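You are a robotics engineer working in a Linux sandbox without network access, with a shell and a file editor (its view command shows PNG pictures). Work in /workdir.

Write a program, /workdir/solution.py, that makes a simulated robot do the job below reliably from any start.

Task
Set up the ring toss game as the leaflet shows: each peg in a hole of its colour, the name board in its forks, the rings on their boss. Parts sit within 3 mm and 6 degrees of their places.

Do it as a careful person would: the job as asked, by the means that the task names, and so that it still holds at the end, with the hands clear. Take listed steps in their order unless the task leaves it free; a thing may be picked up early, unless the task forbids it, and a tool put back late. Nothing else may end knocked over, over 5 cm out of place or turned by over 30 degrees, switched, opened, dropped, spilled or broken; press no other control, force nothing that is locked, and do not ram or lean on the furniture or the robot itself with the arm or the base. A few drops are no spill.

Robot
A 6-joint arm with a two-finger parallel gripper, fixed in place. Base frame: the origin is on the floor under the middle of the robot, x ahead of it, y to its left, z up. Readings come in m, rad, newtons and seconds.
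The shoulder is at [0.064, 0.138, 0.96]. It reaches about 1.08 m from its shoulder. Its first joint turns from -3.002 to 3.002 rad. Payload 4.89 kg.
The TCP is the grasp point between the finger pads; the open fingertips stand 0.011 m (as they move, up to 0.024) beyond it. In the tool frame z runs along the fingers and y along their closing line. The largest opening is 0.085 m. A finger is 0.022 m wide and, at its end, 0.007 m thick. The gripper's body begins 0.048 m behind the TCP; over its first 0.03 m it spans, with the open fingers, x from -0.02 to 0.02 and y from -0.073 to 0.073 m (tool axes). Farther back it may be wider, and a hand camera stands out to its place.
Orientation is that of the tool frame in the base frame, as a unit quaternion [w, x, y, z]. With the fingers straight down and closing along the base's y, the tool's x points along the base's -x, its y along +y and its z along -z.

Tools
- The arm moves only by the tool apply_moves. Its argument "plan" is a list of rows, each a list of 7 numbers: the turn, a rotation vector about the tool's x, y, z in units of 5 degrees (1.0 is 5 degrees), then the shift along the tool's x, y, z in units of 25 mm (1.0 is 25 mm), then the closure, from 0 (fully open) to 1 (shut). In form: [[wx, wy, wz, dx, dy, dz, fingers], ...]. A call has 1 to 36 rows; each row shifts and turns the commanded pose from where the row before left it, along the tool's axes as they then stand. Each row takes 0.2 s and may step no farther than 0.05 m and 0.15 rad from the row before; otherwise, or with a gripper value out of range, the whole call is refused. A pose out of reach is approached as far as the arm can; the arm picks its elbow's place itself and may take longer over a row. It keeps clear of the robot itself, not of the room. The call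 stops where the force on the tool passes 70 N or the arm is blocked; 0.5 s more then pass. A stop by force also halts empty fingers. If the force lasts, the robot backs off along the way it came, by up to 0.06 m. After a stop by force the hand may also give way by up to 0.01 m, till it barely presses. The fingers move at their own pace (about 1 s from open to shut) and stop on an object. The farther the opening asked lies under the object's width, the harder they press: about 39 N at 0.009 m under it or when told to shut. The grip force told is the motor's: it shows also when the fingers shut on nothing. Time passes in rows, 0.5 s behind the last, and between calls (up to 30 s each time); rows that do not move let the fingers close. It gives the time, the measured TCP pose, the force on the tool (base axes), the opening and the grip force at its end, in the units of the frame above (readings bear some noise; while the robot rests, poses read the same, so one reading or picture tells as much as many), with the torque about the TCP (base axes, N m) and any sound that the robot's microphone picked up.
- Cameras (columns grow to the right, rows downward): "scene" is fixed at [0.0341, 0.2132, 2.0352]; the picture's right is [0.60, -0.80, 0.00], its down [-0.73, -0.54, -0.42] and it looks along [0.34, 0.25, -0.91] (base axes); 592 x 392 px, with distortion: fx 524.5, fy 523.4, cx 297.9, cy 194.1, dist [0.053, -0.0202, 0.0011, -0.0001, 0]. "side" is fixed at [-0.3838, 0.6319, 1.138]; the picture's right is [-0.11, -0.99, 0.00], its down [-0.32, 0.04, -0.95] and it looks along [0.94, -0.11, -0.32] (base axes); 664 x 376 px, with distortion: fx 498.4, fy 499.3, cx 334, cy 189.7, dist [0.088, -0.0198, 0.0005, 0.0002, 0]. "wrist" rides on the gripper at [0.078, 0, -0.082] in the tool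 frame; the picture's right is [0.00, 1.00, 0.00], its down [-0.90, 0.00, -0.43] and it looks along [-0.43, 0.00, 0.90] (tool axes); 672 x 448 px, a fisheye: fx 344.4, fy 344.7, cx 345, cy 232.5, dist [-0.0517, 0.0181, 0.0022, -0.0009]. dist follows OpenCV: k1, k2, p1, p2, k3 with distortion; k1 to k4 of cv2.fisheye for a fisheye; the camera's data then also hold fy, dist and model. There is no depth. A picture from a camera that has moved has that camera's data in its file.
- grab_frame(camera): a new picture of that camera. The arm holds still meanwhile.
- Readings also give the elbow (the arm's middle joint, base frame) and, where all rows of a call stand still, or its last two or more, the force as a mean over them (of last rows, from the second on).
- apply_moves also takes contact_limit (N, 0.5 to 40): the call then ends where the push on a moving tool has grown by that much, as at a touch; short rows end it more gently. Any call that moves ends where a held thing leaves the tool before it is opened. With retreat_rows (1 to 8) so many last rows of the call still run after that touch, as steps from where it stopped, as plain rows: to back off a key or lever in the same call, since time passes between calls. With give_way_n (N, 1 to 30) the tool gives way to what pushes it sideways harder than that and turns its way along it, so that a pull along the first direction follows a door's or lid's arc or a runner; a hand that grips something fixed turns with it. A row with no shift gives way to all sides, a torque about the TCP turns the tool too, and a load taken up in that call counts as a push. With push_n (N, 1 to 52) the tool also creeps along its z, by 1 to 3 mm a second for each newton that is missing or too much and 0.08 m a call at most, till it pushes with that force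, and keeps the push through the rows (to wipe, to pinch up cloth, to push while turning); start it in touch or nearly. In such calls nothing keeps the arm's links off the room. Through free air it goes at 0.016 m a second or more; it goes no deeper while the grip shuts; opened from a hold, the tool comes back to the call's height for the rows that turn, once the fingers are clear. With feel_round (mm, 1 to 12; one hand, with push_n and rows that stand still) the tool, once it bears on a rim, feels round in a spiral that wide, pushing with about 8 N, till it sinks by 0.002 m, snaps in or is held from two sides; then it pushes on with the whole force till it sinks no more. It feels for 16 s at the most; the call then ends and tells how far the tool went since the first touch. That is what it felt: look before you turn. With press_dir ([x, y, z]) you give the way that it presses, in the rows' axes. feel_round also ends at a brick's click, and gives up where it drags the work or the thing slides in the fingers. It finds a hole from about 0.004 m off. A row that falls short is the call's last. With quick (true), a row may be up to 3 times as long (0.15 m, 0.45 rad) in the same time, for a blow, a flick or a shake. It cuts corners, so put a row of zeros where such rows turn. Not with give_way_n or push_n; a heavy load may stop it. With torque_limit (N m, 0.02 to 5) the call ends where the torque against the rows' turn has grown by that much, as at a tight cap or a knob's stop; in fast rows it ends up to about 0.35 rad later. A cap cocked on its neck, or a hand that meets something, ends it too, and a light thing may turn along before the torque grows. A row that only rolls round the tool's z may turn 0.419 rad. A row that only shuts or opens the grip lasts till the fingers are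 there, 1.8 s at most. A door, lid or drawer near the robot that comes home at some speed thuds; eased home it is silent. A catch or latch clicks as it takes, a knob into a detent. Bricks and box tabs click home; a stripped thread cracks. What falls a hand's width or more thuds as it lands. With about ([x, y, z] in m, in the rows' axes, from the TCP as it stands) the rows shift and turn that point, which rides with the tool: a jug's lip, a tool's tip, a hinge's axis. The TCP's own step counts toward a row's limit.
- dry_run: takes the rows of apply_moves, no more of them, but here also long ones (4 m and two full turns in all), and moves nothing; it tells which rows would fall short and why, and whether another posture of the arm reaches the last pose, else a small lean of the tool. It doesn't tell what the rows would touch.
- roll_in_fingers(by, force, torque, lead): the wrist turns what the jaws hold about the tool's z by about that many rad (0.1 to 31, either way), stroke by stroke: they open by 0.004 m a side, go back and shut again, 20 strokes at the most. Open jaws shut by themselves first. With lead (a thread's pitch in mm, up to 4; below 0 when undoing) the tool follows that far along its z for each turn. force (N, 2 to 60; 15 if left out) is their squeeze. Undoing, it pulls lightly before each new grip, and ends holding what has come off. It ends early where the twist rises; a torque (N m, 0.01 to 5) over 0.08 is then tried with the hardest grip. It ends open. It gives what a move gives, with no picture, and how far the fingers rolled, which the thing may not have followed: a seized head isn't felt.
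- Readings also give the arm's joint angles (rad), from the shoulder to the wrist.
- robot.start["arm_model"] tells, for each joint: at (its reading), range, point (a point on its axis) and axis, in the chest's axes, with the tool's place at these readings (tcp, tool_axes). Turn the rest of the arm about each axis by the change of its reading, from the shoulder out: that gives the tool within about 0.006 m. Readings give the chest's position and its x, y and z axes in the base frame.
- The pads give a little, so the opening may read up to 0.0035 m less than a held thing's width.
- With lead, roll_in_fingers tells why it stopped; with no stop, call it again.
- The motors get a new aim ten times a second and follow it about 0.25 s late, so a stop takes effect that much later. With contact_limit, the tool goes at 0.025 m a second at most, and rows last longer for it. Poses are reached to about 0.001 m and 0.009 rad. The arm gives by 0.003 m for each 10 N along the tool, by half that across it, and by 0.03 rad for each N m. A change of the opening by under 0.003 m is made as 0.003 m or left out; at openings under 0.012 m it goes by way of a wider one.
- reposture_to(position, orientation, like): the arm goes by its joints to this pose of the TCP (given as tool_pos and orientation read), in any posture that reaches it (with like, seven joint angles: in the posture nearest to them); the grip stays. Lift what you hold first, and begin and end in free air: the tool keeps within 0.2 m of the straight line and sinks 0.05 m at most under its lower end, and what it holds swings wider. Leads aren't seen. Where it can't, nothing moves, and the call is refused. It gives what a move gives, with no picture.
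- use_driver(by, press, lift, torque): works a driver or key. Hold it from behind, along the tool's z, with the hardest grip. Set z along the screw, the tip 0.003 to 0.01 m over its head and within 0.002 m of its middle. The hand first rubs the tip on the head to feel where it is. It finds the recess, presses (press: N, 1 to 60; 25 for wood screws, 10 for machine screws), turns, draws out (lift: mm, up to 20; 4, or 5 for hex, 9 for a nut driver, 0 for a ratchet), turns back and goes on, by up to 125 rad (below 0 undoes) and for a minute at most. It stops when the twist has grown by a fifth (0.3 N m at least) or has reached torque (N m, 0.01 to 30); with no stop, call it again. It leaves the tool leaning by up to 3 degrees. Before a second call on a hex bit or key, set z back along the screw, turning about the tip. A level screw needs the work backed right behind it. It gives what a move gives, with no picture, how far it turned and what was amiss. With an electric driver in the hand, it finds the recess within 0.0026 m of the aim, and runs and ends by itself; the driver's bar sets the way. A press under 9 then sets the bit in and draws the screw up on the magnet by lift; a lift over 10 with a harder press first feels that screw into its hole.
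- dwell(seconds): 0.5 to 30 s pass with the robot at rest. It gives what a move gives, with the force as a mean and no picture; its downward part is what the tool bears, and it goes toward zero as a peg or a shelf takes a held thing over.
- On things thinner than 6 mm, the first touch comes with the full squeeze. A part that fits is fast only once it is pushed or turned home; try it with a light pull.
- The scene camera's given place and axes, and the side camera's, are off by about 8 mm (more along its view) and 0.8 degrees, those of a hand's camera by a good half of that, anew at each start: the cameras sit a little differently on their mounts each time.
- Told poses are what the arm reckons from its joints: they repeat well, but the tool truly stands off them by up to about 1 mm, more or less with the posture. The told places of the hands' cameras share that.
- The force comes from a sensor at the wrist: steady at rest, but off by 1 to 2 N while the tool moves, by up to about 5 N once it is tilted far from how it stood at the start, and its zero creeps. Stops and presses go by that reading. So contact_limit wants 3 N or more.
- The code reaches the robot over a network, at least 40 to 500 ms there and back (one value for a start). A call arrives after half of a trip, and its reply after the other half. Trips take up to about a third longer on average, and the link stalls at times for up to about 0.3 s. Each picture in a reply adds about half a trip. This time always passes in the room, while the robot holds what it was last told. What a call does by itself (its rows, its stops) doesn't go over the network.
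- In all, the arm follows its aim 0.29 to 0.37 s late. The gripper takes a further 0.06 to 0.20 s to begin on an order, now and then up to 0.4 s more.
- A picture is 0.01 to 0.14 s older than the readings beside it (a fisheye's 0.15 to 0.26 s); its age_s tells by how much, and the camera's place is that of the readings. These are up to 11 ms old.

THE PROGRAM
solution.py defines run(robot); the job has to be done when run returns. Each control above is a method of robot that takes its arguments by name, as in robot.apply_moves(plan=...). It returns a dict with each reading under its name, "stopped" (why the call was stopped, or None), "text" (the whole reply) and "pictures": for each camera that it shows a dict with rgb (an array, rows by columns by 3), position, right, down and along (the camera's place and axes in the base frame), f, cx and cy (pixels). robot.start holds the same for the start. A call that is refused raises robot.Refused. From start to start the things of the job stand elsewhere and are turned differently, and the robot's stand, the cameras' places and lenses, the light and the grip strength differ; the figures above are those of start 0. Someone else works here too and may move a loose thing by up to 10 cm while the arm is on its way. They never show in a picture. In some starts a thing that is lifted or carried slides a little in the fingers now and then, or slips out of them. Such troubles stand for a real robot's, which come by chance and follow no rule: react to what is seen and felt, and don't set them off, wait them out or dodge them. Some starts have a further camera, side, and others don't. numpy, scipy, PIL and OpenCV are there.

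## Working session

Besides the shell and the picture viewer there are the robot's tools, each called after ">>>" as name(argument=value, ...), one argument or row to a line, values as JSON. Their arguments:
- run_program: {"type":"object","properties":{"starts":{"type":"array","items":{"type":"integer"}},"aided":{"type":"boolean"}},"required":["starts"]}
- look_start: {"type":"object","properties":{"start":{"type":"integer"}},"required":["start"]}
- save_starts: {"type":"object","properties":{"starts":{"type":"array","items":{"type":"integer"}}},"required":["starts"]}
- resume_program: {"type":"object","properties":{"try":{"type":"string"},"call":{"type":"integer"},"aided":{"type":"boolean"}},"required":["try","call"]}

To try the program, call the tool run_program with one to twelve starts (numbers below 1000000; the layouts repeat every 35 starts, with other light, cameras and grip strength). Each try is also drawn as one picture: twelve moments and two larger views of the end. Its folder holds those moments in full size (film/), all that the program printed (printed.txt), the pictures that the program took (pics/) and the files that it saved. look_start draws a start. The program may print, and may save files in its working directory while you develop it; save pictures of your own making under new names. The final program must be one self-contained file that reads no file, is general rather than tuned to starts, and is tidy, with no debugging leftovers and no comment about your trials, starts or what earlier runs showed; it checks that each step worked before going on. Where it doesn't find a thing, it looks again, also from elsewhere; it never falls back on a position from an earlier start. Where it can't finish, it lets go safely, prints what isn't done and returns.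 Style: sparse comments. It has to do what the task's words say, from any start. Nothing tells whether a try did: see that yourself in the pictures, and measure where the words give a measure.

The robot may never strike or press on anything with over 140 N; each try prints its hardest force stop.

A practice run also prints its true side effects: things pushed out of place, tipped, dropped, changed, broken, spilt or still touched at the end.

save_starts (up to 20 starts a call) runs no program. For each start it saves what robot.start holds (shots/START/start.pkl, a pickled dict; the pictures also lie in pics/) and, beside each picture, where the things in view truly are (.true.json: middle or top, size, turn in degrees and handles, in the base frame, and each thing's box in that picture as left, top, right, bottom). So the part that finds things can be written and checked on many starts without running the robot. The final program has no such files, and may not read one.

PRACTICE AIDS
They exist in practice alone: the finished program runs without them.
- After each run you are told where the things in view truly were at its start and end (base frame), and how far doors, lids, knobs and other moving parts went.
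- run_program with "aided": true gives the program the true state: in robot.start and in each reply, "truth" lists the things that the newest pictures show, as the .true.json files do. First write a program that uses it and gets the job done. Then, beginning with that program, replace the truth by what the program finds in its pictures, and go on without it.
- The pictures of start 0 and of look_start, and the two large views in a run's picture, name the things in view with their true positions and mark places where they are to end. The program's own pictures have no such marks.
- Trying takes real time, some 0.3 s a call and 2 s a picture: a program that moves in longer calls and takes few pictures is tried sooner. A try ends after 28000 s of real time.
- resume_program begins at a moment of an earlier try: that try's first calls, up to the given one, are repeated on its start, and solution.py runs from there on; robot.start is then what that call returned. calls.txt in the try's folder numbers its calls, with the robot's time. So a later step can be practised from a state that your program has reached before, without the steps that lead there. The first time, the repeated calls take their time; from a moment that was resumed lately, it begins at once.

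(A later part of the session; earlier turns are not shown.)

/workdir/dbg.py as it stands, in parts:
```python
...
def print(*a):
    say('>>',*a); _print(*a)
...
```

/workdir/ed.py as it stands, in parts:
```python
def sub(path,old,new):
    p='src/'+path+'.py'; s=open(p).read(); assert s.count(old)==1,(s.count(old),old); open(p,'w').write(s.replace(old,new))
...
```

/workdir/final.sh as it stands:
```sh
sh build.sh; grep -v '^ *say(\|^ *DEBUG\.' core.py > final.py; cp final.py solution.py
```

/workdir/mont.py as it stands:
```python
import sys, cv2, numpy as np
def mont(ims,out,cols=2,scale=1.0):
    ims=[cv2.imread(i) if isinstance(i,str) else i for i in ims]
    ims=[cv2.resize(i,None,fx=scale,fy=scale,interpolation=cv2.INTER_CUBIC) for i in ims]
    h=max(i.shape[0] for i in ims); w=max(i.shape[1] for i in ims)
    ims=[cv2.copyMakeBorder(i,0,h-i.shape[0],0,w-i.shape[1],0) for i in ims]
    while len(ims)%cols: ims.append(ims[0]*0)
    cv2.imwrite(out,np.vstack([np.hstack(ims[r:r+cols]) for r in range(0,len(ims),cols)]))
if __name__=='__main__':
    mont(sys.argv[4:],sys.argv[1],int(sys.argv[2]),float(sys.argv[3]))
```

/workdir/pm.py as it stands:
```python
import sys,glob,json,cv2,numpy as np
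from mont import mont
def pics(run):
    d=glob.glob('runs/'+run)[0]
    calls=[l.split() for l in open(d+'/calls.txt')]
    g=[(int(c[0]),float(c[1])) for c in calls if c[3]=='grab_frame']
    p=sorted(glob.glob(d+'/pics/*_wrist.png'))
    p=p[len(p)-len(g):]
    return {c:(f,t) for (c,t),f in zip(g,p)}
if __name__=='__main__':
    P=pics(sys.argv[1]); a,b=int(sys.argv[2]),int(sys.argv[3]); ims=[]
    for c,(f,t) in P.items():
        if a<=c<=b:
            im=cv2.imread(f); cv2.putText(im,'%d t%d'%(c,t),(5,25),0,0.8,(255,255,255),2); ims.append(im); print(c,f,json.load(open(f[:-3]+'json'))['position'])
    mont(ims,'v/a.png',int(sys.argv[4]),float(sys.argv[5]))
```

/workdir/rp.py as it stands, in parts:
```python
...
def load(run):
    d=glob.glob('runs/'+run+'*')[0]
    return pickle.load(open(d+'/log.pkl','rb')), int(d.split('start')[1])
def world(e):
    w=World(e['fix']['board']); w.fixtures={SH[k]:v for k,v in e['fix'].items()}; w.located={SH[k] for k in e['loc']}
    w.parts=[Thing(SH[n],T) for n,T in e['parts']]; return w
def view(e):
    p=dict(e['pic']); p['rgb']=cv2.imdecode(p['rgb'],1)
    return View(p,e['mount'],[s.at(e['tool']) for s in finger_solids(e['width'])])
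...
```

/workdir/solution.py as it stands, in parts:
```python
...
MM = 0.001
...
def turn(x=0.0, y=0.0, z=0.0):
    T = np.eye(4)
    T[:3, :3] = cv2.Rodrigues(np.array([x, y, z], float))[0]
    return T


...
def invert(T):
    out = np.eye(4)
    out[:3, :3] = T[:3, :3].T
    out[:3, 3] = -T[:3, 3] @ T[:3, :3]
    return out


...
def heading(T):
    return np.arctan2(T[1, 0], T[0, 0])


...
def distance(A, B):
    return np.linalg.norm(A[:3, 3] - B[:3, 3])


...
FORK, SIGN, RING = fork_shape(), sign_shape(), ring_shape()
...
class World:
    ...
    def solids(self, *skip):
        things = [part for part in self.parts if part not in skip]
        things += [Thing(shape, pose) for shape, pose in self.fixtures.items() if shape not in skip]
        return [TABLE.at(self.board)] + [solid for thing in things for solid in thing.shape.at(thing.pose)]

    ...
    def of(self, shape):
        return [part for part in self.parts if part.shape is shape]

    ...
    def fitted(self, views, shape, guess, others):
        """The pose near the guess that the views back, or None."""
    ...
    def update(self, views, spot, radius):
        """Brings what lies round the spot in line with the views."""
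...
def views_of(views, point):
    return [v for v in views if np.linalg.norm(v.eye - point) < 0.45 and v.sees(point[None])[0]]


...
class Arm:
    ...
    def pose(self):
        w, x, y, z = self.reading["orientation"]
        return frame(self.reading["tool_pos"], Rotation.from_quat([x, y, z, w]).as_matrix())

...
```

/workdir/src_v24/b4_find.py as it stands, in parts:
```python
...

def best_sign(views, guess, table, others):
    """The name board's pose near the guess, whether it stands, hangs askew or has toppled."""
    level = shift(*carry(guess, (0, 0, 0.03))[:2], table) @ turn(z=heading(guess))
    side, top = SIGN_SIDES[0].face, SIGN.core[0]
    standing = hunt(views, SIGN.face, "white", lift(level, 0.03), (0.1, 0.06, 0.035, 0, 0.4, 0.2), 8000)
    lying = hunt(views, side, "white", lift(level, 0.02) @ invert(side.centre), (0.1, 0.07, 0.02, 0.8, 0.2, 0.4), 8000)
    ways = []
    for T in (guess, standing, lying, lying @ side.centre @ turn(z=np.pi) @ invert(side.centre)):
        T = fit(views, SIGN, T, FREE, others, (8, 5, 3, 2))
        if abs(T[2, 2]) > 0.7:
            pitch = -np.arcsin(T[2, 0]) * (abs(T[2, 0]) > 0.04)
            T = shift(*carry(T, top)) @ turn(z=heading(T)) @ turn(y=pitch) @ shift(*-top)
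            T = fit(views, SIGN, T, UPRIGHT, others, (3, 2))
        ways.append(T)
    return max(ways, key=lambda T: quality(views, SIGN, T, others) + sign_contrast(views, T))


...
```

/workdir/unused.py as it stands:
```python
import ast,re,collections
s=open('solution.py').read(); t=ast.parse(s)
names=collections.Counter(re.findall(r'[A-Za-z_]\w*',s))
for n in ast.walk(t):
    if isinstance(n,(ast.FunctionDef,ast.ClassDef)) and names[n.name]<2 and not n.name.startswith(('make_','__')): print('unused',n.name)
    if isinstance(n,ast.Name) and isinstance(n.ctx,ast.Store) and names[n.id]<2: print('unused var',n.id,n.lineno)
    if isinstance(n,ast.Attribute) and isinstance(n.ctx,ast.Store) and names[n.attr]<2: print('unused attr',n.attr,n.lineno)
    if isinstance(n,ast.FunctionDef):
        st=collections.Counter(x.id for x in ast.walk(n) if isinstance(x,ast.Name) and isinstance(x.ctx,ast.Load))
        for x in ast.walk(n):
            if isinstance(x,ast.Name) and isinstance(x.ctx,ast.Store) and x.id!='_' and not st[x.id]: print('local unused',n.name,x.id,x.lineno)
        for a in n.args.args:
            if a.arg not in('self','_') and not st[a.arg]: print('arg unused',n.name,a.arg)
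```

View /workdir/v/a.png

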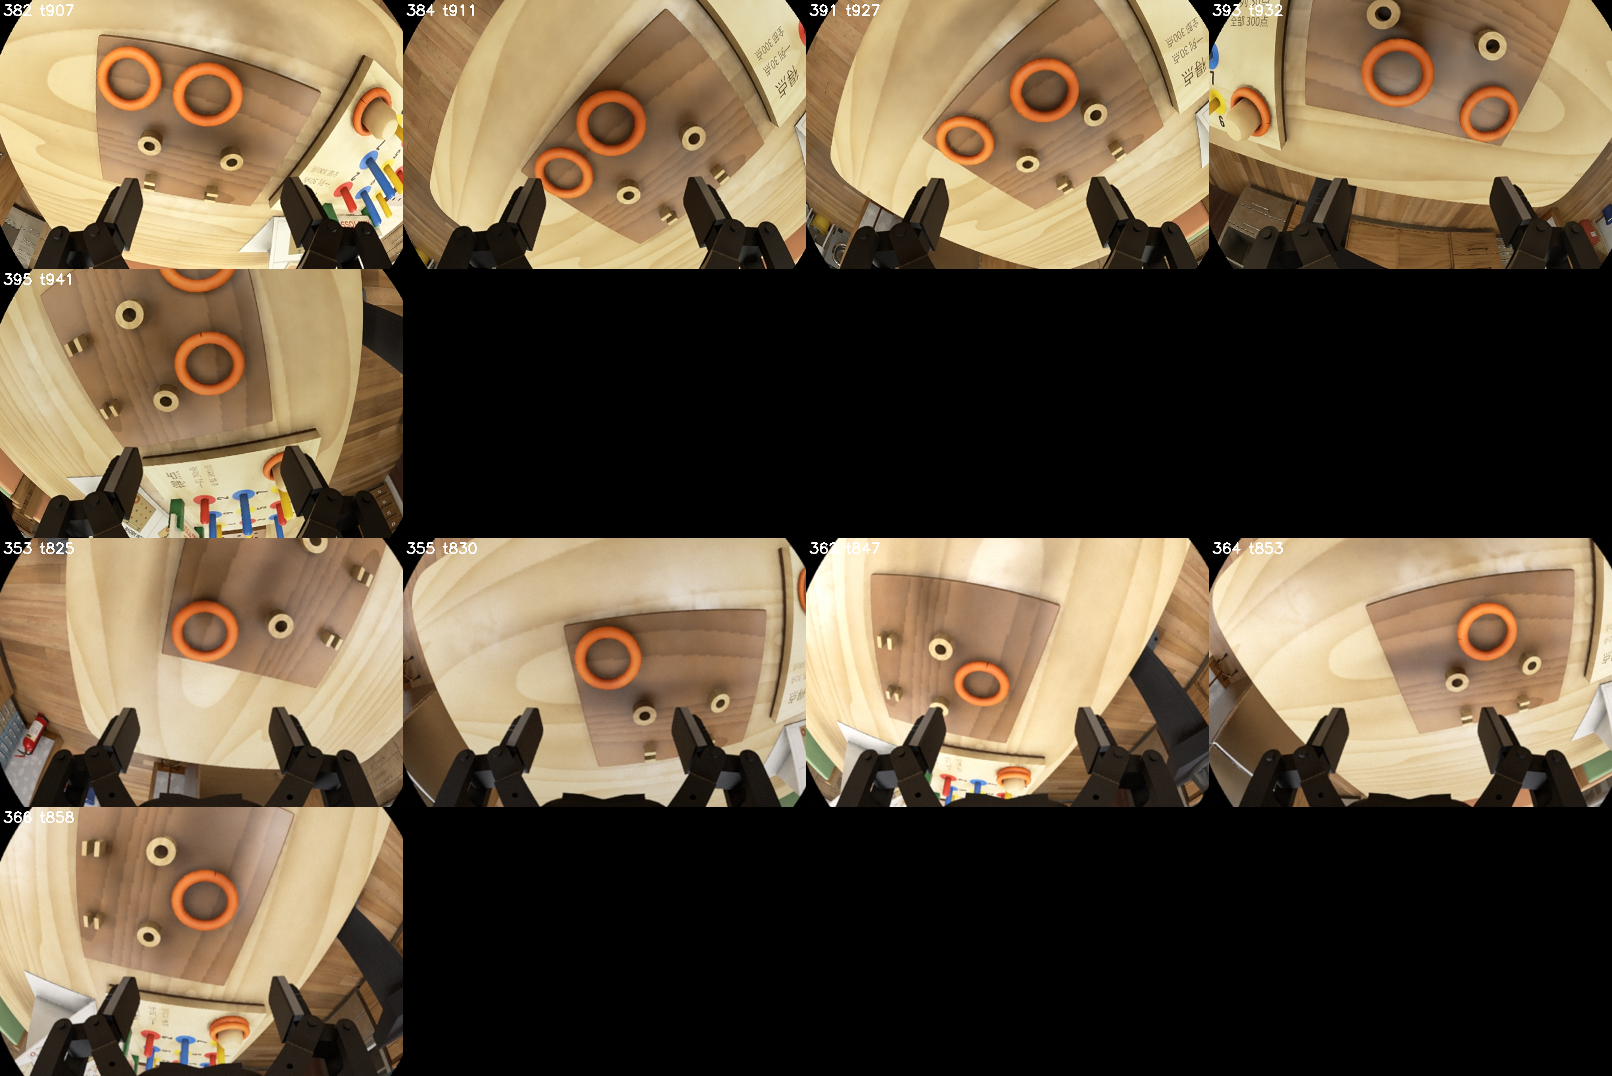

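```bash
cd /workdir && awk '$2>225 && $2<320 && $4=="grab_frame"' runs/025_start1003/calls.txt | tr '\n' ';'; python pm.py 025_start1003 84 112 4 0.6
```

```text
79 227.7 s grab_frame;82 238.5 s grab_frame;84 247.3 s grab_frame;87 253.6 s grab_frame;90 262.0 s grab_frame;94 268.2 s grab_frame;97 279.8 s grab_frame;104 295.5 s grab_frame;106 300.1 s grab_frame;108 304.7 s grab_frame;110 313.9 s grab_frame;112 319.5 s grab_frame;84 runs/025_start1003/pics/108_wrist.png [0.6331, 0.5528, 0.9555]
87 runs/025_start1003/pics/112_wrist.png [0.5784, 0.5173, 0.9422]
90 runs/025_start1003/pics/115_wrist.png [0.5788, 0.5176, 0.8496]
94 runs/025_start1003/pics/120_wrist.png [0.5789, 0.5176, 0.8841]
97 runs/025_start1003/pics/123_wrist.png [0.4211, 0.6344, 0.9539]
104 runs/025_start1003/pics/131_wrist.png [0.4283, 0.5906, 1.0434]
106 runs/025_start1003/pics/134_wrist.png [0.2643, 0.5081, 0.9685]
108 runs/025_start1003/pics/136_wrist.png [0.2531, 0.6915, 1.0433]
110 runs/025_start1003/pics/138_wrist.png [0.2652, 0.7423, 0.9733]
112 runs/025_start1003/pics/141_wrist.png [0.1292, 0.8207, 0.9733]
```

View /workdir/v/a.png

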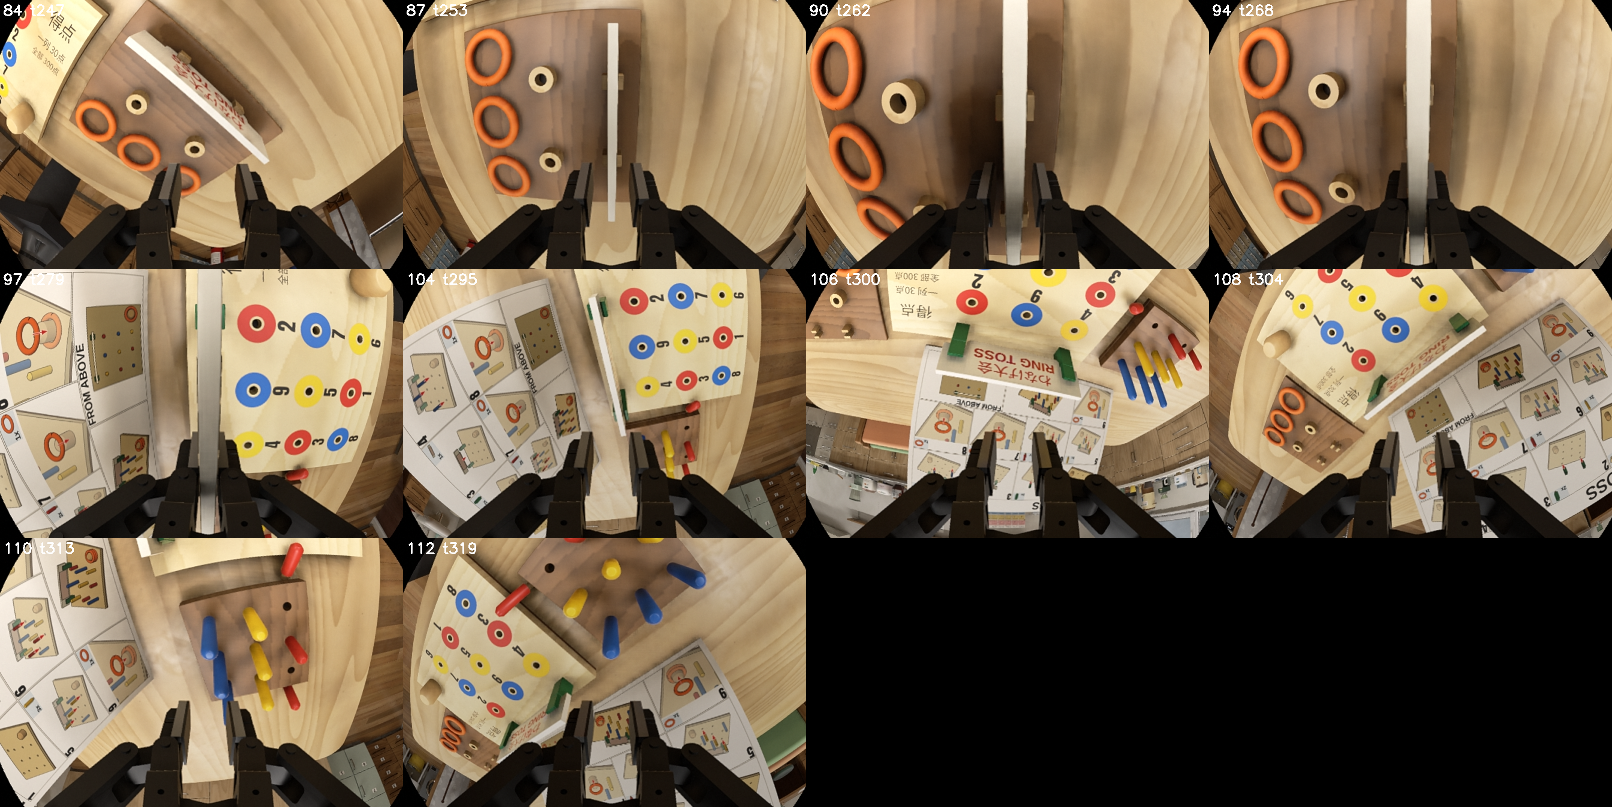

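```bash
cd /workdir && export OMP_NUM_THREADS=1 && cat > e20.py <<'EOF'
from ed import *
sub('b4_find' if 'def best_sign' in open('src/b4_find.py').read() else 'b3_fit', '''        if abs(T[2, 2]) > 0.7:
            pitch =''', '''        if abs(T[2, 2]) > 0.7:
            T = T @ turn(z=np.pi * (T[:3, 0] @ guess[:3, 0] < 0))
            pitch =''')
EOF
python e20.py && sh final.sh && python unused.py && diff runs/025_start1003/solution.py solution.py; cat > t51.py <<'EOF'
from rp import *
import time
for run in ('024_start41','024_start58','024_start63'):
    L,s=load(run)
    idx=[i for i,e in enumerate(L) if e['fix'] and any(n=='name board' for n,_ in e['parts'])]
    e=L[idx[0]]; w=world(e); part=w.of(SIGN)[0]
    vs=views_of([view(x) for x in L[idx[0]-4:idx[0]]],part.middle)
    for a in (0,np.pi):
        T=w.fitted(vs,SIGN,part.pose@turn(z=a),w.solids(part))
        print(run,len(vs),None if T is None else (np.round(np.degrees(heading(invert(part.pose)@T)),1),round(distance(T,part.pose)/MM,2)))
    n=len(w.parts); w.update([],part.middle,0.2); print('empty views',n,len(w.parts))
EOF
python t51.py
```

```text
654a655
>             T = T @ turn(z=np.pi * (T[:3, 0] @ guess[:3, 0] < 0))
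024_start41 4 (np.float64(-0.0), np.float64(0.02))
024_start41 4 (np.float64(180.0), np.float64(0.02))
empty views 6 6
024_start58 4 (np.float64(0.0), np.float64(0.04))
024_start58 4 (np.float64(-180.0), np.float64(0.06))
empty views 6 6
024_start63 4 (np.float64(-0.0), np.float64(0.04))
024_start63 4 (np.float64(180.0), np.float64(0.02))
empty views 6 6
```

>>> run_program(
  starts=[1012,1013,1014,1015,1016,1017,1018,1019,1020,1021,1022,1023],
)

```text
start 1012: the program ran to its end; ended at 914 s after 381 calls; force stops 0; side effects: none; picture: runs/026_start1012/film.png
truly, at the start (base frame, m): ring toss board middle [0.452, 0.515, 0.754], turned -45.0 degrees; yellow peg middle [0.325, 0.714, 0.768], turned -45.0 degrees; blue peg middle [0.36, 0.75, 0.775], turned -45.0 degrees; red peg middle [0.363, 0.803, 0.752], turned 132.0 degrees; red peg middle [0.254, 0.714, 0.76], turned -45.0 degrees; yellow peg middle [0.29, 0.75, 0.768], turned -45.0 degrees; blue peg middle [0.325, 0.785, 0.775], turned -45.0 degrees; blue peg middle [0.29, 0.82, 0.775], turned -45.0 degrees; red peg middle [0.32, 0.844, 0.752], turned 30.0 degrees; yellow peg middle [0.254, 0.785, 0.768], turned -45.0 degrees; green fork post middle [0.686, 0.375, 0.766], turned -45.0 degrees; green fork post middle [0.757, 0.304, 0.766], turned -45.0 degrees; name board middle [0.774, 0.393, 0.758], turned -45.0 degrees; orange ring middle [0.611, 0.347, 0.734], turned -45.0 degrees; orange ring middle [0.67, 0.288, 0.734], turned -45.0 degrees; orange ring middle [0.728, 0.229, 0.734], turned -45.0 degrees
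truly, at the end (base frame, m): ring toss board middle [0.452, 0.515, 0.754], turned -45.0 degrees; yellow peg middle [0.417, 0.636, 0.77], turned -77.0 degrees; blue peg middle [0.473, 0.48, 0.777], turned -85.0 degrees; red peg middle [0.37, 0.481, 0.762], turned 117.0 degrees; red peg middle [0.366, 0.585, 0.762], turned -55.0 degrees; yellow peg middle [0.422, 0.429, 0.77], turned -86.0 degrees; blue peg middle [0.316, 0.534, 0.777], turned -73.0 degrees; blue peg middle [0.47, 0.583, 0.777], turned -54.0 degrees; red peg middle [0.524, 0.531, 0.762], turned 0.0 degrees; yellow peg middle [0.42, 0.533, 0.77], turned -58.0 degrees; green fork post middle [0.562, 0.563, 0.767], turned -45.0 degrees; green fork post middle [0.448, 0.675, 0.767], turned -45.0 degrees; name board middle [0.506, 0.619, 0.798], turned -45.0 degrees; orange ring middle [0.48, 0.375, 0.75], turned -26.0 degrees; orange ring middle [0.481, 0.376, 0.762], turned -38.0 degrees; orange ring middle [0.48, 0.376, 0.774], turned -44.0 degrees
The game is set up.

start 1013: the program ran to its end; ended at 1275 s after 476 calls; force stops 0; side effects: none; picture: runs/026_start1013/film.png
truly, at the start (base frame, m): ring toss board middle [0.392, 0.6, 0.754], turned -47.0 degrees; yellow peg middle [0.254, 0.785, 0.768], turned -45.0 degrees; blue peg middle [0.29, 0.82, 0.775], turned -45.0 degrees; red peg middle [0.178, 0.701, 0.728], turned 136.0 degrees; red peg middle [0.141, 0.908, 0.728], turned 41.0 degrees; yellow peg middle [0.219, 0.82, 0.768], turned -45.0 degrees; blue peg middle [0.254, 0.856, 0.775], turned -45.0 degrees; blue peg middle [0.219, 0.891, 0.775], turned -45.0 degrees; red peg middle [0.089, 0.787, 0.728], turned -49.0 degrees; yellow peg middle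 [0.184, 0.856, 0.768], turned -45.0 degrees; green fork post middle [0.597, 0.484, 0.765], turned 47.0 degrees; green fork post middle [0.686, 0.375, 0.766], turned -45.0 degrees; name board middle [0.703, 0.463, 0.758], turned -45.0 degrees; orange ring middle [0.54, 0.417, 0.734], turned -45.0 degrees; orange ring middle [0.599, 0.359, 0.734], turned -45.0 degrees; orange ring middle [0.658, 0.3, 0.734], turned -45.0 degrees
truly, at the end (base frame, m): ring toss board middle [0.392, 0.6, 0.754], turned -47.0 degrees; yellow peg middle [0.36, 0.515, 0.77], turned -79.0 degrees; blue peg middle [0.413, 0.564, 0.777], turned -82.0 degrees; red peg middle [0.308, 0.57, 0.762], turned -39.0 degrees; red peg middle [0.465, 0.613, 0.762], turned -169.0 degrees; yellow peg middle [0.361, 0.619, 0.77], turned -81.0 degrees; blue peg middle [0.257, 0.624, 0.777], turned -69.0 degrees; blue peg middle [0.413, 0.668, 0.777], turned -60.0 degrees; red peg middle [0.309, 0.673, 0.762], turned -17.0 degrees; yellow peg middle [0.362, 0.722, 0.77], turned -69.0 degrees; green fork post middle [0.395, 0.761, 0.767], turned 133.0 degrees; green fork post middle [0.505, 0.644, 0.767], turned -47.0 degrees; name board middle [0.449, 0.703, 0.798], turned -47.0 degrees; orange ring middle [0.415, 0.46, 0.75], turned 28.0 degrees; orange ring middle [0.414, 0.459, 0.762], turned 30.0 degrees; orange ring middle [0.415, 0.46, 0.774], turned -1.0 degrees
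Trying again: a red peg slipped out of the fingers.
The game is set up.

start 1014: the program ran to its end; ended at 3194 s after 1419 calls; force stops 0; side effects: none; picture: runs/026_start1014/film.png
truly, at the start (base frame, m): ring toss board middle [0.317, 0.539, 0.754], turned -47.0 degrees; yellow peg middle [0.207, 0.769, 0.768], turned -46.0 degrees; blue peg middle [0.243, 0.804, 0.775], turned -46.0 degrees; red peg middle [0.171, 0.734, 0.76], turned -46.0 degrees; red peg middle [0.292, 0.843, 0.728], turned -52.0 degrees; yellow peg middle [0.172, 0.805, 0.768], turned -46.0 degrees; blue peg middle [0.208, 0.84, 0.775], turned -46.0 degrees; blue peg middle [0.173, 0.875, 0.775], turned -46.0 degrees; red peg middle [0.101, 0.805, 0.76], turned -46.0 degrees; yellow peg middle [0.137, 0.84, 0.768], turned -46.0 degrees; green fork post middle [0.588, 0.458, 0.738], turned -79.0 degrees; green fork post middle [0.651, 0.339, 0.766], turned -45.0 degrees; name board middle [0.668, 0.427, 0.758], turned -45.0 degrees; orange ring middle [0.505, 0.382, 0.734], turned -45.0 degrees; orange ring middle [0.564, 0.323, 0.734], turned -45.0 degrees; orange ring middle [0.622, 0.264, 0.734], turned -45.0 degrees
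truly, at the end (base frame, m): ring toss board middle [0.317, 0.539, 0.754], turned -47.0 degrees; yellow peg middle [0.288, 0.662, 0.77], turned -64.0 degrees; blue peg middle [0.182, 0.564, 0.777], turned -68.0 degrees; red peg middle [0.233, 0.509, 0.762], turned -62.0 degrees; red peg middle [0.39, 0.552, 0.762], turned -84.0 degrees; yellow peg middle [0.286, 0.558, 0.77], turned -66.0 degrees; blue peg middle [0.337, 0.502, 0.777], turned -85.0 degrees; blue peg middle [0.339, 0.606, 0.777], turned -53.0 degrees; red peg middle [0.235, 0.613, 0.762], turned -58.0 degrees; yellow peg middle [0.284, 0.454, 0.77], turned -69.0 degrees; green fork post middle [0.32, 0.703, 0.781], turned -47.0 degrees; green fork post middle [0.431, 0.581, 0.767], turned -47.0 degrees; name board middle [0.172, 0.77, 0.772], turned -46.0 degrees; orange ring middle [0.339, 0.399, 0.75], turned -69.0 degrees; orange ring middle [0.338, 0.399, 0.762], turned 23.0 degrees; orange ring middle [0.337, 0.398, 0.774], turned -3.0 degrees
Trying again: something is in the way of a name board.
Trying again: something is in the way of a name board.
Trying again: something is in the way of a name board.
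Trying again: something is in the way of a name board.
Trying again: something is in the way of a name board.
Trying again: something is in the way of a name board.
Trying again: something is in the way of a name board.
Trying again: something is in the way of a name board.
Trying again: a blue peg slipped out of the fingers.
Trying again: something is in the way of a name board.
Trying again: something is in the way of a name board.
Trying again: something is in the way of a name board.
Trying again: something is in the way of a name board.
Trying again: something is in the way of a name board.
Trying again: something is in the way of a name board.
Trying again: something is in the way of a name board.
Trying again: something is in the way of a name board.
Trying again: something is in the way of a name board.
Trying again: something is in the way of a name board.
Trying again: something is in the way of a name board.
Trying again: something is in the way of a name board.
Trying again: something is in the way of a name board.
Trying again: something is in the way of a name board.
Trying again: something is in the way of a name board.
Trying again: something is in the way of a name board.
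Trying again: something is in the way of a name board.
Trying again: something is in the way of a name board.
Trying again: something is in the way of a name board.
Trying again: something is in the way of a name board.
Not done: name board.

start 1015: the program ran to its end; ended at 1129 s after 420 calls; force stops 0; side effects: none; picture: runs/026_start1015/film.png
truly, at the start (base frame, m): ring toss board middle [0.457, 0.528, 0.754], turned -48.0 degrees; yellow peg middle [0.325, 0.714, 0.768], turned -45.0 degrees; blue peg middle [0.36, 0.75, 0.775], turned -45.0 degrees; red peg middle [0.353, 0.847, 0.728], turned 122.0 degrees; red peg middle [0.254, 0.714, 0.76], turned -45.0 degrees; yellow peg middle [0.29, 0.75, 0.768], turned -45.0 degrees; blue peg middle [0.325, 0.785, 0.775], turned -45.0 degrees; blue peg middle [0.29, 0.82, 0.775], turned -45.0 degrees; red peg middle [0.227, 0.812, 0.752], turned -125.0 degrees; yellow peg middle [0.254, 0.785, 0.768], turned -45.0 degrees; green fork post middle [0.686, 0.375, 0.766], turned -45.0 degrees; green fork post middle [0.757, 0.304, 0.766], turned -45.0 degrees; name board middle [0.774, 0.393, 0.758], turned -45.0 degrees; orange ring middle [0.611, 0.347, 0.734], turned -45.0 degrees; orange ring middle [0.67, 0.288, 0.734], turned -45.0 degrees; orange ring middle [0.728, 0.229, 0.734], turned -45.0 degrees
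truly, at the end (base frame, m): ring toss board middle [0.457, 0.528, 0.754], turned -48.0 degrees; yellow peg middle [0.427, 0.548, 0.77], turned -82.0 degrees; blue peg middle [0.48, 0.595, 0.777], turned -77.0 degrees; red peg middle [0.531, 0.54, 0.762], turned 132.0 degrees; red peg middle [0.373, 0.499, 0.762], turned -69.0 degrees; yellow peg middle [0.43, 0.651, 0.77], turned -79.0 degrees; blue peg middle [0.477, 0.492, 0.777], turned -73.0 degrees; blue peg middle [0.323, 0.555, 0.777], turned -47.0 degrees; red peg middle [0.376, 0.603, 0.762], turned -141.0 degrees; yellow peg middle [0.423, 0.443, 0.77], turned -81.0 degrees; green fork post middle [0.571, 0.569, 0.767], turned -48.0 degrees; green fork post middle [0.464, 0.688, 0.767], turned -48.0 degrees; name board middle [0.517, 0.629, 0.798], turned -48.0 degrees; orange ring middle [0.477, 0.387, 0.75], turned 28.0 degrees; orange ring middle [0.477, 0.387, 0.762], turned 21.0 degrees; orange ring middle [0.477, 0.387, 0.774], turned 8.0 degrees
The game is set up.

start 1016: the program ran to its end; ended at 948 s after 418 calls; force stops 0; side effects: none; picture: runs/026_start1016/film.png
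truly, at the start (base frame, m): ring toss board middle [0.293, 0.568, 0.754], turned -43.0 degrees; yellow peg middle [0.148, 0.75, 0.768], turned -45.0 degrees; blue peg middle [0.184, 0.785, 0.775], turned -45.0 degrees; red peg middle [-0.007, 0.789, 0.752], turned -49.0 degrees; red peg middle [0.109, 0.664, 0.752], turned 104.0 degrees; yellow peg middle [0.113, 0.785, 0.768], turned -45.0 degrees; blue peg middle [0.148, 0.82, 0.775], turned -45.0 degrees; blue peg middle [0.113, 0.856, 0.775], turned -45.0 degrees; red peg middle [0.187, 0.729, 0.728], turned -40.0 degrees; yellow peg middle [0.078, 0.82, 0.768], turned -45.0 degrees; green fork post middle [0.482, 0.438, 0.765], turned 175.0 degrees; green fork post middle [0.58, 0.339, 0.766], turned -45.0 degrees; name board middle [0.598, 0.428, 0.758], turned -45.0 degrees; orange ring middle [0.434, 0.382, 0.734], turned -45.0 degrees; orange ring middle [0.493, 0.323, 0.734], turned -45.0 degrees; orange ring middle [0.552, 0.264, 0.734], turned -45.0 degrees
truly, at the end (base frame, m): ring toss board middle [0.293, 0.568, 0.754], turned -43.0 degrees; yellow peg middle [0.26, 0.585, 0.77], turned -67.0 degrees; blue peg middle [0.314, 0.533, 0.777], turned -81.0 degrees; red peg middle [0.364, 0.585, 0.762], turned -78.0 degrees; red peg middle [0.206, 0.635, 0.762], turned 94.0 degrees; yellow peg middle [0.265, 0.48, 0.77], turned -69.0 degrees; blue peg middle [0.157, 0.583, 0.777], turned -67.0 degrees; blue peg middle [0.31, 0.637, 0.777], turned -73.0 degrees; red peg middle [0.211, 0.532, 0.762], turned 46.0 degrees; yellow peg middle [0.255, 0.688, 0.77], turned -75.0 degrees; green fork post middle [0.402, 0.618, 0.767], turned 137.0 degrees; green fork post middle [0.286, 0.728, 0.767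], turned -44.0 degrees; name board middle [0.344, 0.673, 0.798], turned -43.0 degrees; orange ring middle [0.323, 0.429, 0.75], turned -55.0 degrees; orange ring middle [0.323, 0.429, 0.762], turned 28.0 degrees; orange ring middle [0.324, 0.43, 0.774], turned 9.0 degrees
The game is set up.

start 1017: the program ran to its end; ended at 1063 s after 449 calls; force stops 0; side effects: none; picture: runs/026_start1017/film.png
truly, at the start (base frame, m): ring toss board middle [0.374, 0.518, 0.754], turned -38.0 degrees; yellow peg middle [0.254, 0.714, 0.768], turned -45.0 degrees; blue peg middle [0.29, 0.75, 0.775], turned -45.0 degrees; red peg middle [0.219, 0.679, 0.76], turned -45.0 degrees; red peg middle [0.173, 0.868, 0.728], turned 35.0 degrees; yellow peg middle [0.219, 0.75, 0.768], turned -45.0 degrees; blue peg middle [0.254, 0.785, 0.775], turned -45.0 degrees; blue peg middle [0.219, 0.82, 0.775], turned -45.0 degrees; red peg middle [0.262, 0.867, 0.728], turned 138.0 degrees; yellow peg middle [0.184, 0.785, 0.768], turned -45.0 degrees; green fork post middle [0.597, 0.405, 0.765], turned 92.0 degrees; green fork post middle [0.686, 0.304, 0.766], turned -45.0 degrees; name board middle [0.703, 0.393, 0.758], turned -45.0 degrees; orange ring middle [0.54, 0.347, 0.734], turned -45.0 degrees; orange ring middle [0.599, 0.288, 0.734], turned -45.0 degrees; orange ring middle [0.658, 0.229, 0.734], turned -45.0 degrees
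truly, at the end (base frame, m): ring toss board middle [0.374, 0.518, 0.754], turned -38.0 degrees; yellow peg middle [0.325, 0.635, 0.77], turned -67.0 degrees; blue peg middle [0.4, 0.485, 0.777], turned -92.0 degrees; red peg middle [0.281, 0.578, 0.762], turned -49.0 degrees; red peg middle [0.443, 0.543, 0.762], turned -53.0 degrees; yellow peg middle [0.355, 0.429, 0.77], turned -83.0 degrees; blue peg middle [0.237, 0.521, 0.777], turned -65.0 degrees; blue peg middle [0.384, 0.588, 0.777], turned -64.0 degrees; red peg middle [0.296, 0.475, 0.762], turned 115.0 degrees; yellow peg middle [0.341, 0.532, 0.77], turned -65.0 degrees; green fork post middle [0.478, 0.579, 0.767], turned 142.0 degrees; green fork post middle [0.352, 0.678, 0.767], turned -38.0 degrees; name board middle [0.415, 0.628, 0.798], turned -38.0 degrees; orange ring middle [0.419, 0.383, 0.75], turned -23.0 degrees; orange ring middle [0.418, 0.383, 0.762], turned -27.0 degrees; orange ring middle [0.419, 0.384, 0.774], turned -47.0 degrees
The game is set up.

start 1018: the program ran to its end; ended at 1017 s after 427 calls; force stops 0; side effects: none; picture: runs/026_start1018/film.png
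truly, at the start (base frame, m): ring toss board middle [0.287, 0.583, 0.754], turned -48.0 degrees; yellow peg middle [0.184, 0.785, 0.768], turned -45.0 degrees; blue peg middle [0.219, 0.82, 0.775], turned -45.0 degrees; red peg middle [0.063, 0.743, 0.728], turned 131.0 degrees; red peg middle [0.082, 0.915, 0.728], turned -128.0 degrees; yellow peg middle [0.148, 0.82, 0.768], turned -45.0 degrees; blue peg middle [0.184, 0.856, 0.775], turned -45.0 degrees; blue peg middle [0.148, 0.891, 0.775], turned -45.0 degrees; red peg middle [0.113, 0.785, 0.76], turned 173.0 degrees; yellow peg middle [0.113, 0.856, 0.768], turned -45.0 degrees; green fork post middle [0.492, 0.484, 0.765], turned 48.0 degrees; green fork post middle [0.615, 0.375, 0.766], turned -45.0 degrees; name board middle [0.633, 0.463, 0.758], turned -45.0 degrees; orange ring middle [0.469, 0.417, 0.734], turned -45.0 degrees; orange ring middle [0.528, 0.359, 0.734], turned -45.0 degrees; orange ring middle [0.587, 0.3, 0.734], turned -45.0 degrees
truly, at the end (base frame, m): ring toss board middle [0.287, 0.583, 0.754], turned -48.0 degrees; yellow peg middle [0.256, 0.602, 0.77], turned -66.0 degrees; blue peg middle [0.152, 0.609, 0.777], turned -51.0 degrees; red peg middle [0.206, 0.657, 0.762], turned 163.0 degrees; red peg middle [0.36, 0.595, 0.762], turned -78.0 degrees; yellow peg middle [0.254, 0.498, 0.77], turned -67.0 degrees; blue peg middle [0.307, 0.546, 0.777], turned -63.0 degrees; blue peg middle [0.31, 0.651, 0.777], turned -79.0 degrees; red peg middle [0.203, 0.554, 0.762], turned 167.0 degrees; yellow peg middle [0.259, 0.706, 0.77], turned -71.0 degrees; green fork post middle [0.293, 0.744, 0.767], turned 132.0 degrees; green fork post middle [0.401, 0.625, 0.767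], turned -48.0 degrees; name board middle [0.347, 0.685, 0.798], turned -48.0 degrees; orange ring middle [0.308, 0.442, 0.75], turned -59.0 degrees; orange ring middle [0.308, 0.442, 0.762], turned 25.0 degrees; orange ring middle [0.308, 0.442, 0.774], turned -7.0 degrees
The game is set up.

start 1019: the program ran to its end; ended at 1000 s after 415 calls; force stops 0; side effects: none; picture: runs/026_start1019/film.png
truly, at the start (base frame, m): ring toss board middle [0.265, 0.549, 0.754], turned -45.0 degrees; yellow peg middle [0.149, 0.75, 0.768], turned -45.0 degrees; blue peg middle [0.184, 0.785, 0.775], turned -45.0 degrees; red peg middle [0.181, 0.704, 0.746], turned 66.0 degrees; red peg middle [0.129, 0.675, 0.752], turned -134.0 degrees; yellow peg middle [0.113, 0.785, 0.768], turned -45.0 degrees; blue peg middle [0.148, 0.82, 0.775], turned -45.0 degrees; blue peg middle [0.113, 0.856, 0.775], turned -45.0 degrees; red peg middle [0.013, 0.852, 0.728], turned 46.0 degrees; yellow peg middle [0.078, 0.82, 0.768], turned -45.0 degrees; green fork post middle [0.509, 0.41, 0.766], turned -45.0 degrees; green fork post middle [0.58, 0.339, 0.766], turned -45.0 degrees; name board middle [0.598, 0.428, 0.758], turned -45.0 degrees; orange ring middle [0.434, 0.382, 0.734], turned -45.0 degrees; orange ring middle [0.493, 0.323, 0.734], turned -45.0 degrees; orange ring middle [0.552, 0.264, 0.734], turned -45.0 degrees
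truly, at the end (base frame, m): ring toss board middle [0.265, 0.549, 0.754], turned -45.0 degrees; yellow peg middle [0.233, 0.567, 0.77], turned -62.0 degrees; blue peg middle [0.286, 0.514, 0.777], turned -74.0 degrees; red peg middle [0.18, 0.619, 0.762], turned 60.0 degrees; red peg middle [0.182, 0.515, 0.762], turned -149.0 degrees; yellow peg middle [0.236, 0.463, 0.77], turned -57.0 degrees; blue peg middle [0.129, 0.568, 0.777], turned -50.0 degrees; blue peg middle [0.283, 0.618, 0.777], turned -66.0 degrees; red peg middle [0.337, 0.565, 0.762], turned -56.0 degrees; yellow peg middle [0.23, 0.67, 0.77], turned -77.0 degrees; green fork post middle [0.375, 0.597, 0.767], turned -45.0 degrees; green fork post middle [0.262, 0.71, 0.767], turned -45.0 degrees; name board middle [0.319, 0.654, 0.798], turned -45.0 degrees; orange ring middle [0.292, 0.409, 0.75], turned 26.0 degrees; orange ring middle [0.293, 0.41, 0.762], turned 29.0 degrees; orange ring middle [0.293, 0.41, 0.774], turned -5.0 degrees
The game is set up.

start 1020: the program ran to its end; ended at 1272 s after 530 calls; force stops 0; side effects: none; picture: runs/026_start1020/film.png
truly, at the start (base frame, m): ring toss board middle [0.297, 0.569, 0.754], turned -47.0 degrees; yellow peg middle [0.148, 0.75, 0.768], turned -45.0 degrees; blue peg middle [0.184, 0.785, 0.775], turned -45.0 degrees; red peg middle [0.129, 0.897, 0.752], turned 63.0 degrees; red peg middle [0.078, 0.75, 0.76], turned -45.0 degrees; yellow peg middle [0.113, 0.785, 0.768], turned -45.0 degrees; blue peg middle [0.148, 0.82, 0.775], turned -45.0 degrees; blue peg middle [0.113, 0.856, 0.775], turned -45.0 degrees; red peg middle [0.102, 0.67, 0.752], turned 8.0 degrees; yellow peg middle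 [0.078, 0.82, 0.768], turned -45.0 degrees; green fork post middle [0.509, 0.41, 0.766], turned -45.0 degrees; green fork post middle [0.58, 0.34, 0.766], turned -45.0 degrees; name board middle [0.597, 0.428, 0.758], turned -45.0 degrees; orange ring middle [0.434, 0.382, 0.734], turned -45.0 degrees; orange ring middle [0.493, 0.323, 0.734], turned -45.0 degrees; orange ring middle [0.551, 0.265, 0.734], turned -45.0 degrees
truly, at the end (base frame, m): ring toss board middle [0.297, 0.569, 0.754], turned -47.0 degrees; yellow peg middle [0.265, 0.588, 0.77], turned -66.0 degrees; blue peg middle [0.317, 0.533, 0.777], turned -80.0 degrees; red peg middle [0.369, 0.582, 0.762], turned 30.0 degrees; red peg middle [0.214, 0.643, 0.762], turned -66.0 degrees; yellow peg middle [0.265, 0.484, 0.77], turned -63.0 degrees; blue peg middle [0.162, 0.593, 0.777], turned -64.0 degrees; blue peg middle [0.318, 0.637, 0.777], turned 84.0 degrees; red peg middle [0.213, 0.539, 0.762], turned -1.0 degrees; yellow peg middle [0.267, 0.692, 0.77], turned -83.0 degrees; green fork post middle [0.409, 0.613, 0.767], turned -47.0 degrees; green fork post middle [0.3, 0.73, 0.767], turned -47.0 degrees; name board middle [0.354, 0.672, 0.798], turned -47.0 degrees; orange ring middle [0.32, 0.428, 0.75], turned -35.0 degrees; orange ring middle [0.319, 0.429, 0.762], turned 23.0 degrees; orange ring middle [0.319, 0.428, 0.774], turned 6.0 degrees
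Trying again: a blue peg slipped out of the fingers.
Trying again: a ring slipped out of the fingers.
The game is set up.

start 1021: the program ran to its end; ended at 916 s after 398 calls; force stops 0; side effects: none; picture: runs/026_start1021/film.png
truly, at the start (base frame, m): ring toss board middle [0.384, 0.616, 0.754], turned -47.0 degrees; yellow peg middle [0.262, 0.791, 0.768], turned -45.0 degrees; blue peg middle [0.298, 0.826, 0.775], turned -45.0 degrees; red peg middle [0.227, 0.755, 0.76], turned -45.0 degrees; red peg middle [0.118, 0.768, 0.728], turned -46.0 degrees; yellow peg middle [0.227, 0.826, 0.768], turned -45.0 degrees; blue peg middle [0.262, 0.861, 0.775], turned -45.0 degrees; blue peg middle [0.227, 0.897, 0.775], turned -45.0 degrees; red peg middle [0.096, 0.817, 0.752], turned 108.0 degrees; yellow peg middle [0.192, 0.861, 0.768], turned -45.0 degrees; green fork post middle [0.595, 0.469, 0.765], turned -55.0 degrees; green fork post middle [0.686, 0.375, 0.766], turned -45.0 degrees; name board middle [0.703, 0.463, 0.758], turned -45.0 degrees; orange ring middle [0.54, 0.417, 0.734], turned -45.0 degrees; orange ring middle [0.599, 0.359, 0.734], turned -45.0 degrees; orange ring middle [0.658, 0.3, 0.734], turned -45.0 degrees
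truly, at the end (base frame, m): ring toss board middle [0.384, 0.616, 0.754], turned -47.0 degrees; yellow peg middle [0.351, 0.531, 0.77], turned -81.0 degrees; blue peg middle [0.25, 0.64, 0.777], turned -65.0 degrees; red peg middle [0.457, 0.628, 0.762], turned -61.0 degrees; red peg middle [0.3, 0.586, 0.762], turned 74.0 degrees; yellow peg middle [0.353, 0.634, 0.77], turned -80.0 degrees; blue peg middle [0.404, 0.58, 0.777], turned -76.0 degrees; blue peg middle [0.406, 0.683, 0.777], turned -70.0 degrees; red peg middle [0.302, 0.69, 0.762], turned 138.0 degrees; yellow peg middle [0.355, 0.738, 0.77], turned -71.0 degrees; green fork post middle [0.497, 0.659, 0.767], turned -47.0 degrees; green fork post middle [0.389, 0.776, 0.767], turned -47.0 degrees; name board middle [0.443, 0.717, 0.798], turned -47.0 degrees; orange ring middle [0.406, 0.475, 0.75], turned -58.0 degrees; orange ring middle [0.406, 0.475, 0.762], turned 19.0 degrees; orange ring middle [0.406, 0.475, 0.774], turned -5.0 degrees
The game is set up.

start 1022: the program ran to its end; ended at 875 s after 410 calls; force stops 0; side effects: none; picture: runs/026_start1022/film.png
truly, at the start (base frame, m): ring toss board middle [0.506, 0.571, 0.754], turned -46.0 degrees; yellow peg middle [0.36, 0.75, 0.768], turned -45.0 degrees; blue peg middle [0.396, 0.785, 0.775], turned -45.0 degrees; red peg middle [0.291, 0.636, 0.752], turned -75.0 degrees; red peg middle [0.277, 0.898, 0.728], turned -134.0 degrees; yellow peg middle [0.325, 0.785, 0.768], turned -45.0 degrees; blue peg middle [0.36, 0.82, 0.775], turned -45.0 degrees; blue peg middle [0.325, 0.856, 0.775], turned -45.0 degrees; red peg middle [0.325, 0.713, 0.76], turned 84.0 degrees; yellow peg middle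 [0.29, 0.82, 0.768], turned -45.0 degrees; green fork post middle [0.688, 0.422, 0.765], turned -44.0 degrees; green fork post middle [0.792, 0.34, 0.766], turned -45.0 degrees; name board middle [0.81, 0.428, 0.758], turned -45.0 degrees; orange ring middle [0.646, 0.382, 0.734], turned -45.0 degrees; orange ring middle [0.705, 0.323, 0.734], turned -45.0 degrees; orange ring middle [0.764, 0.265, 0.734], turned -45.0 degrees
truly, at the end (base frame, m): ring toss board middle [0.506, 0.571, 0.754], turned -46.0 degrees; yellow peg middle [0.475, 0.694, 0.77], turned -72.0 degrees; blue peg middle [0.371, 0.594, 0.777], turned -73.0 degrees; red peg middle [0.423, 0.644, 0.762], turned -88.0 degrees; red peg middle [0.579, 0.585, 0.762], turned -134.0 degrees; yellow peg middle [0.475, 0.59, 0.77], turned -72.0 degrees; blue peg middle [0.526, 0.536, 0.777], turned -95.0 degrees; blue peg middle [0.526, 0.64, 0.777], turned -57.0 degrees; red peg middle [0.423, 0.54, 0.762], turned 68.0 degrees; yellow peg middle [0.474, 0.486, 0.77], turned -68.0 degrees; green fork post middle [0.618, 0.616, 0.767], turned -46.0 degrees; green fork post middle [0.507, 0.731, 0.767], turned -46.0 degrees; name board middle [0.563, 0.673, 0.798], turned -46.0 degrees; orange ring middle [0.529, 0.431, 0.75], turned -35.0 degrees; orange ring middle [0.53, 0.431, 0.762], turned -28.0 degrees; orange ring middle [0.53, 0.431, 0.774], turned -45.0 degrees
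The game is set up.

start 1023: the program ran to its end; ended at 983 s after 415 calls; force stops 0; side effects: none; picture: runs/026_start1023/film.png
truly, at the start (base frame, m): ring toss board middle [0.387, 0.517, 0.754], turned -47.0 degrees; yellow peg middle [0.255, 0.714, 0.768], turned -45.0 degrees; blue peg middle [0.29, 0.75, 0.775], turned -45.0 degrees; red peg middle [0.307, 0.839, 0.728], turned 133.0 degrees; red peg middle [0.302, 0.706, 0.752], turned 176.0 degrees; yellow peg middle [0.219, 0.75, 0.768], turned -45.0 degrees; blue peg middle [0.255, 0.785, 0.775], turned -45.0 degrees; blue peg middle [0.219, 0.82, 0.775], turned -45.0 degrees; red peg middle [0.148, 0.75, 0.76], turned -45.0 degrees; yellow peg middle [0.184, 0.785, 0.768], turned -45.0 degrees; green fork post middle [0.587, 0.396, 0.765], turned -41.0 degrees; green fork post middle [0.686, 0.304, 0.766], turned -45.0 degrees; name board middle [0.704, 0.392, 0.758], turned -45.0 degrees; orange ring middle [0.54, 0.346, 0.734], turned -45.0 degrees; orange ring middle [0.599, 0.288, 0.734], turned -45.0 degrees; orange ring middle [0.658, 0.229, 0.734], turned -45.0 degrees
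truly, at the end (base frame, m): ring toss board middle [0.387, 0.517, 0.754], turned -47.0 degrees; yellow peg middle [0.354, 0.432, 0.77], turned -77.0 degrees; blue peg middle [0.409, 0.585, 0.777], turned -75.0 degrees; red peg middle [0.303, 0.487, 0.762], turned -167.0 degrees; red peg middle [0.46, 0.53, 0.762], turned 168.0 degrees; yellow peg middle [0.356, 0.536, 0.77], turned -73.0 degrees; blue peg middle [0.252, 0.543, 0.777], turned -62.0 degrees; blue peg middle [0.407, 0.481, 0.777], turned -65.0 degrees; red peg middle [0.305, 0.592, 0.762], turned -52.0 degrees; yellow peg middle [0.358, 0.64, 0.77], turned -62.0 degrees; green fork post middle [0.5, 0.559, 0.767], turned -48.0 degrees; green fork post middle [0.392, 0.677, 0.767], turned -48.0 degrees; name board middle [0.445, 0.619, 0.798], turned -48.0 degrees; orange ring middle [0.408, 0.377, 0.75], turned 29.0 degrees; orange ring middle [0.408, 0.376, 0.762], turned 30.0 degrees; orange ring middle [0.408, 0.376, 0.774], turned 12.0 degrees
The game is set up.
```

```bash
cd /workdir && python - <<'EOF'
calls=[l.split() for l in open('runs/026_start1014/calls.txt')]
print(' '.join(c[0]+('G' if c[3]=='grab_frame' else ':%.0f'%(float(c[1])-float(p[1]))) for p,c in list(zip(calls,calls[1:]))[28:170]))
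EOF
```

```text
30G 31:5 32G 33:13 34:2 35G 36:8 37G 38:6 39:2 40G 41:2 42:4 43G 44:2 45:2 46:2 47G 48:4 49G 50:2 51:4 52:2 53:2 54:2 55:5 56G 57:4 58G 59:4 60G 61:5 62G 63:5 64:1 65G 66:2 67:6 68G 69:2 70:2 71:2 72G 73:8 74:4 75G 76:2 77:4 78:2 79:2 80:2 81:2 82G 83:5 84G 85:5 86G 87:7 88G 89:5 90G 91:9 92:2 93G 94:2 95:6 96G 97:2 98:2 99:2 100G 101:5 102G 103:2 104:3 105:1 106G 107:2 108:2 109:2 110:6 111:2 112:2 113:2 114:2 115:2 116G 117:8 118G 119:10 120:1 121:1 122G 123:2 124:5 125G 126:2 127:2 128:2 129G 130:3 131G 132:2 133:2 134:1 135G 136:2 137:2 138:2 139:6 140:2 141:2 142:2 143:2 144:2 145G 146:8 147G 148:10 149:1 150:1 151G 152:2 153:5 154G 155:2 156:2 157:2 158G 159:3 160G 161:2 162:2 163:1 164G 165:2 166:2 167:2 168:6 169:2 170:2 171:2
```

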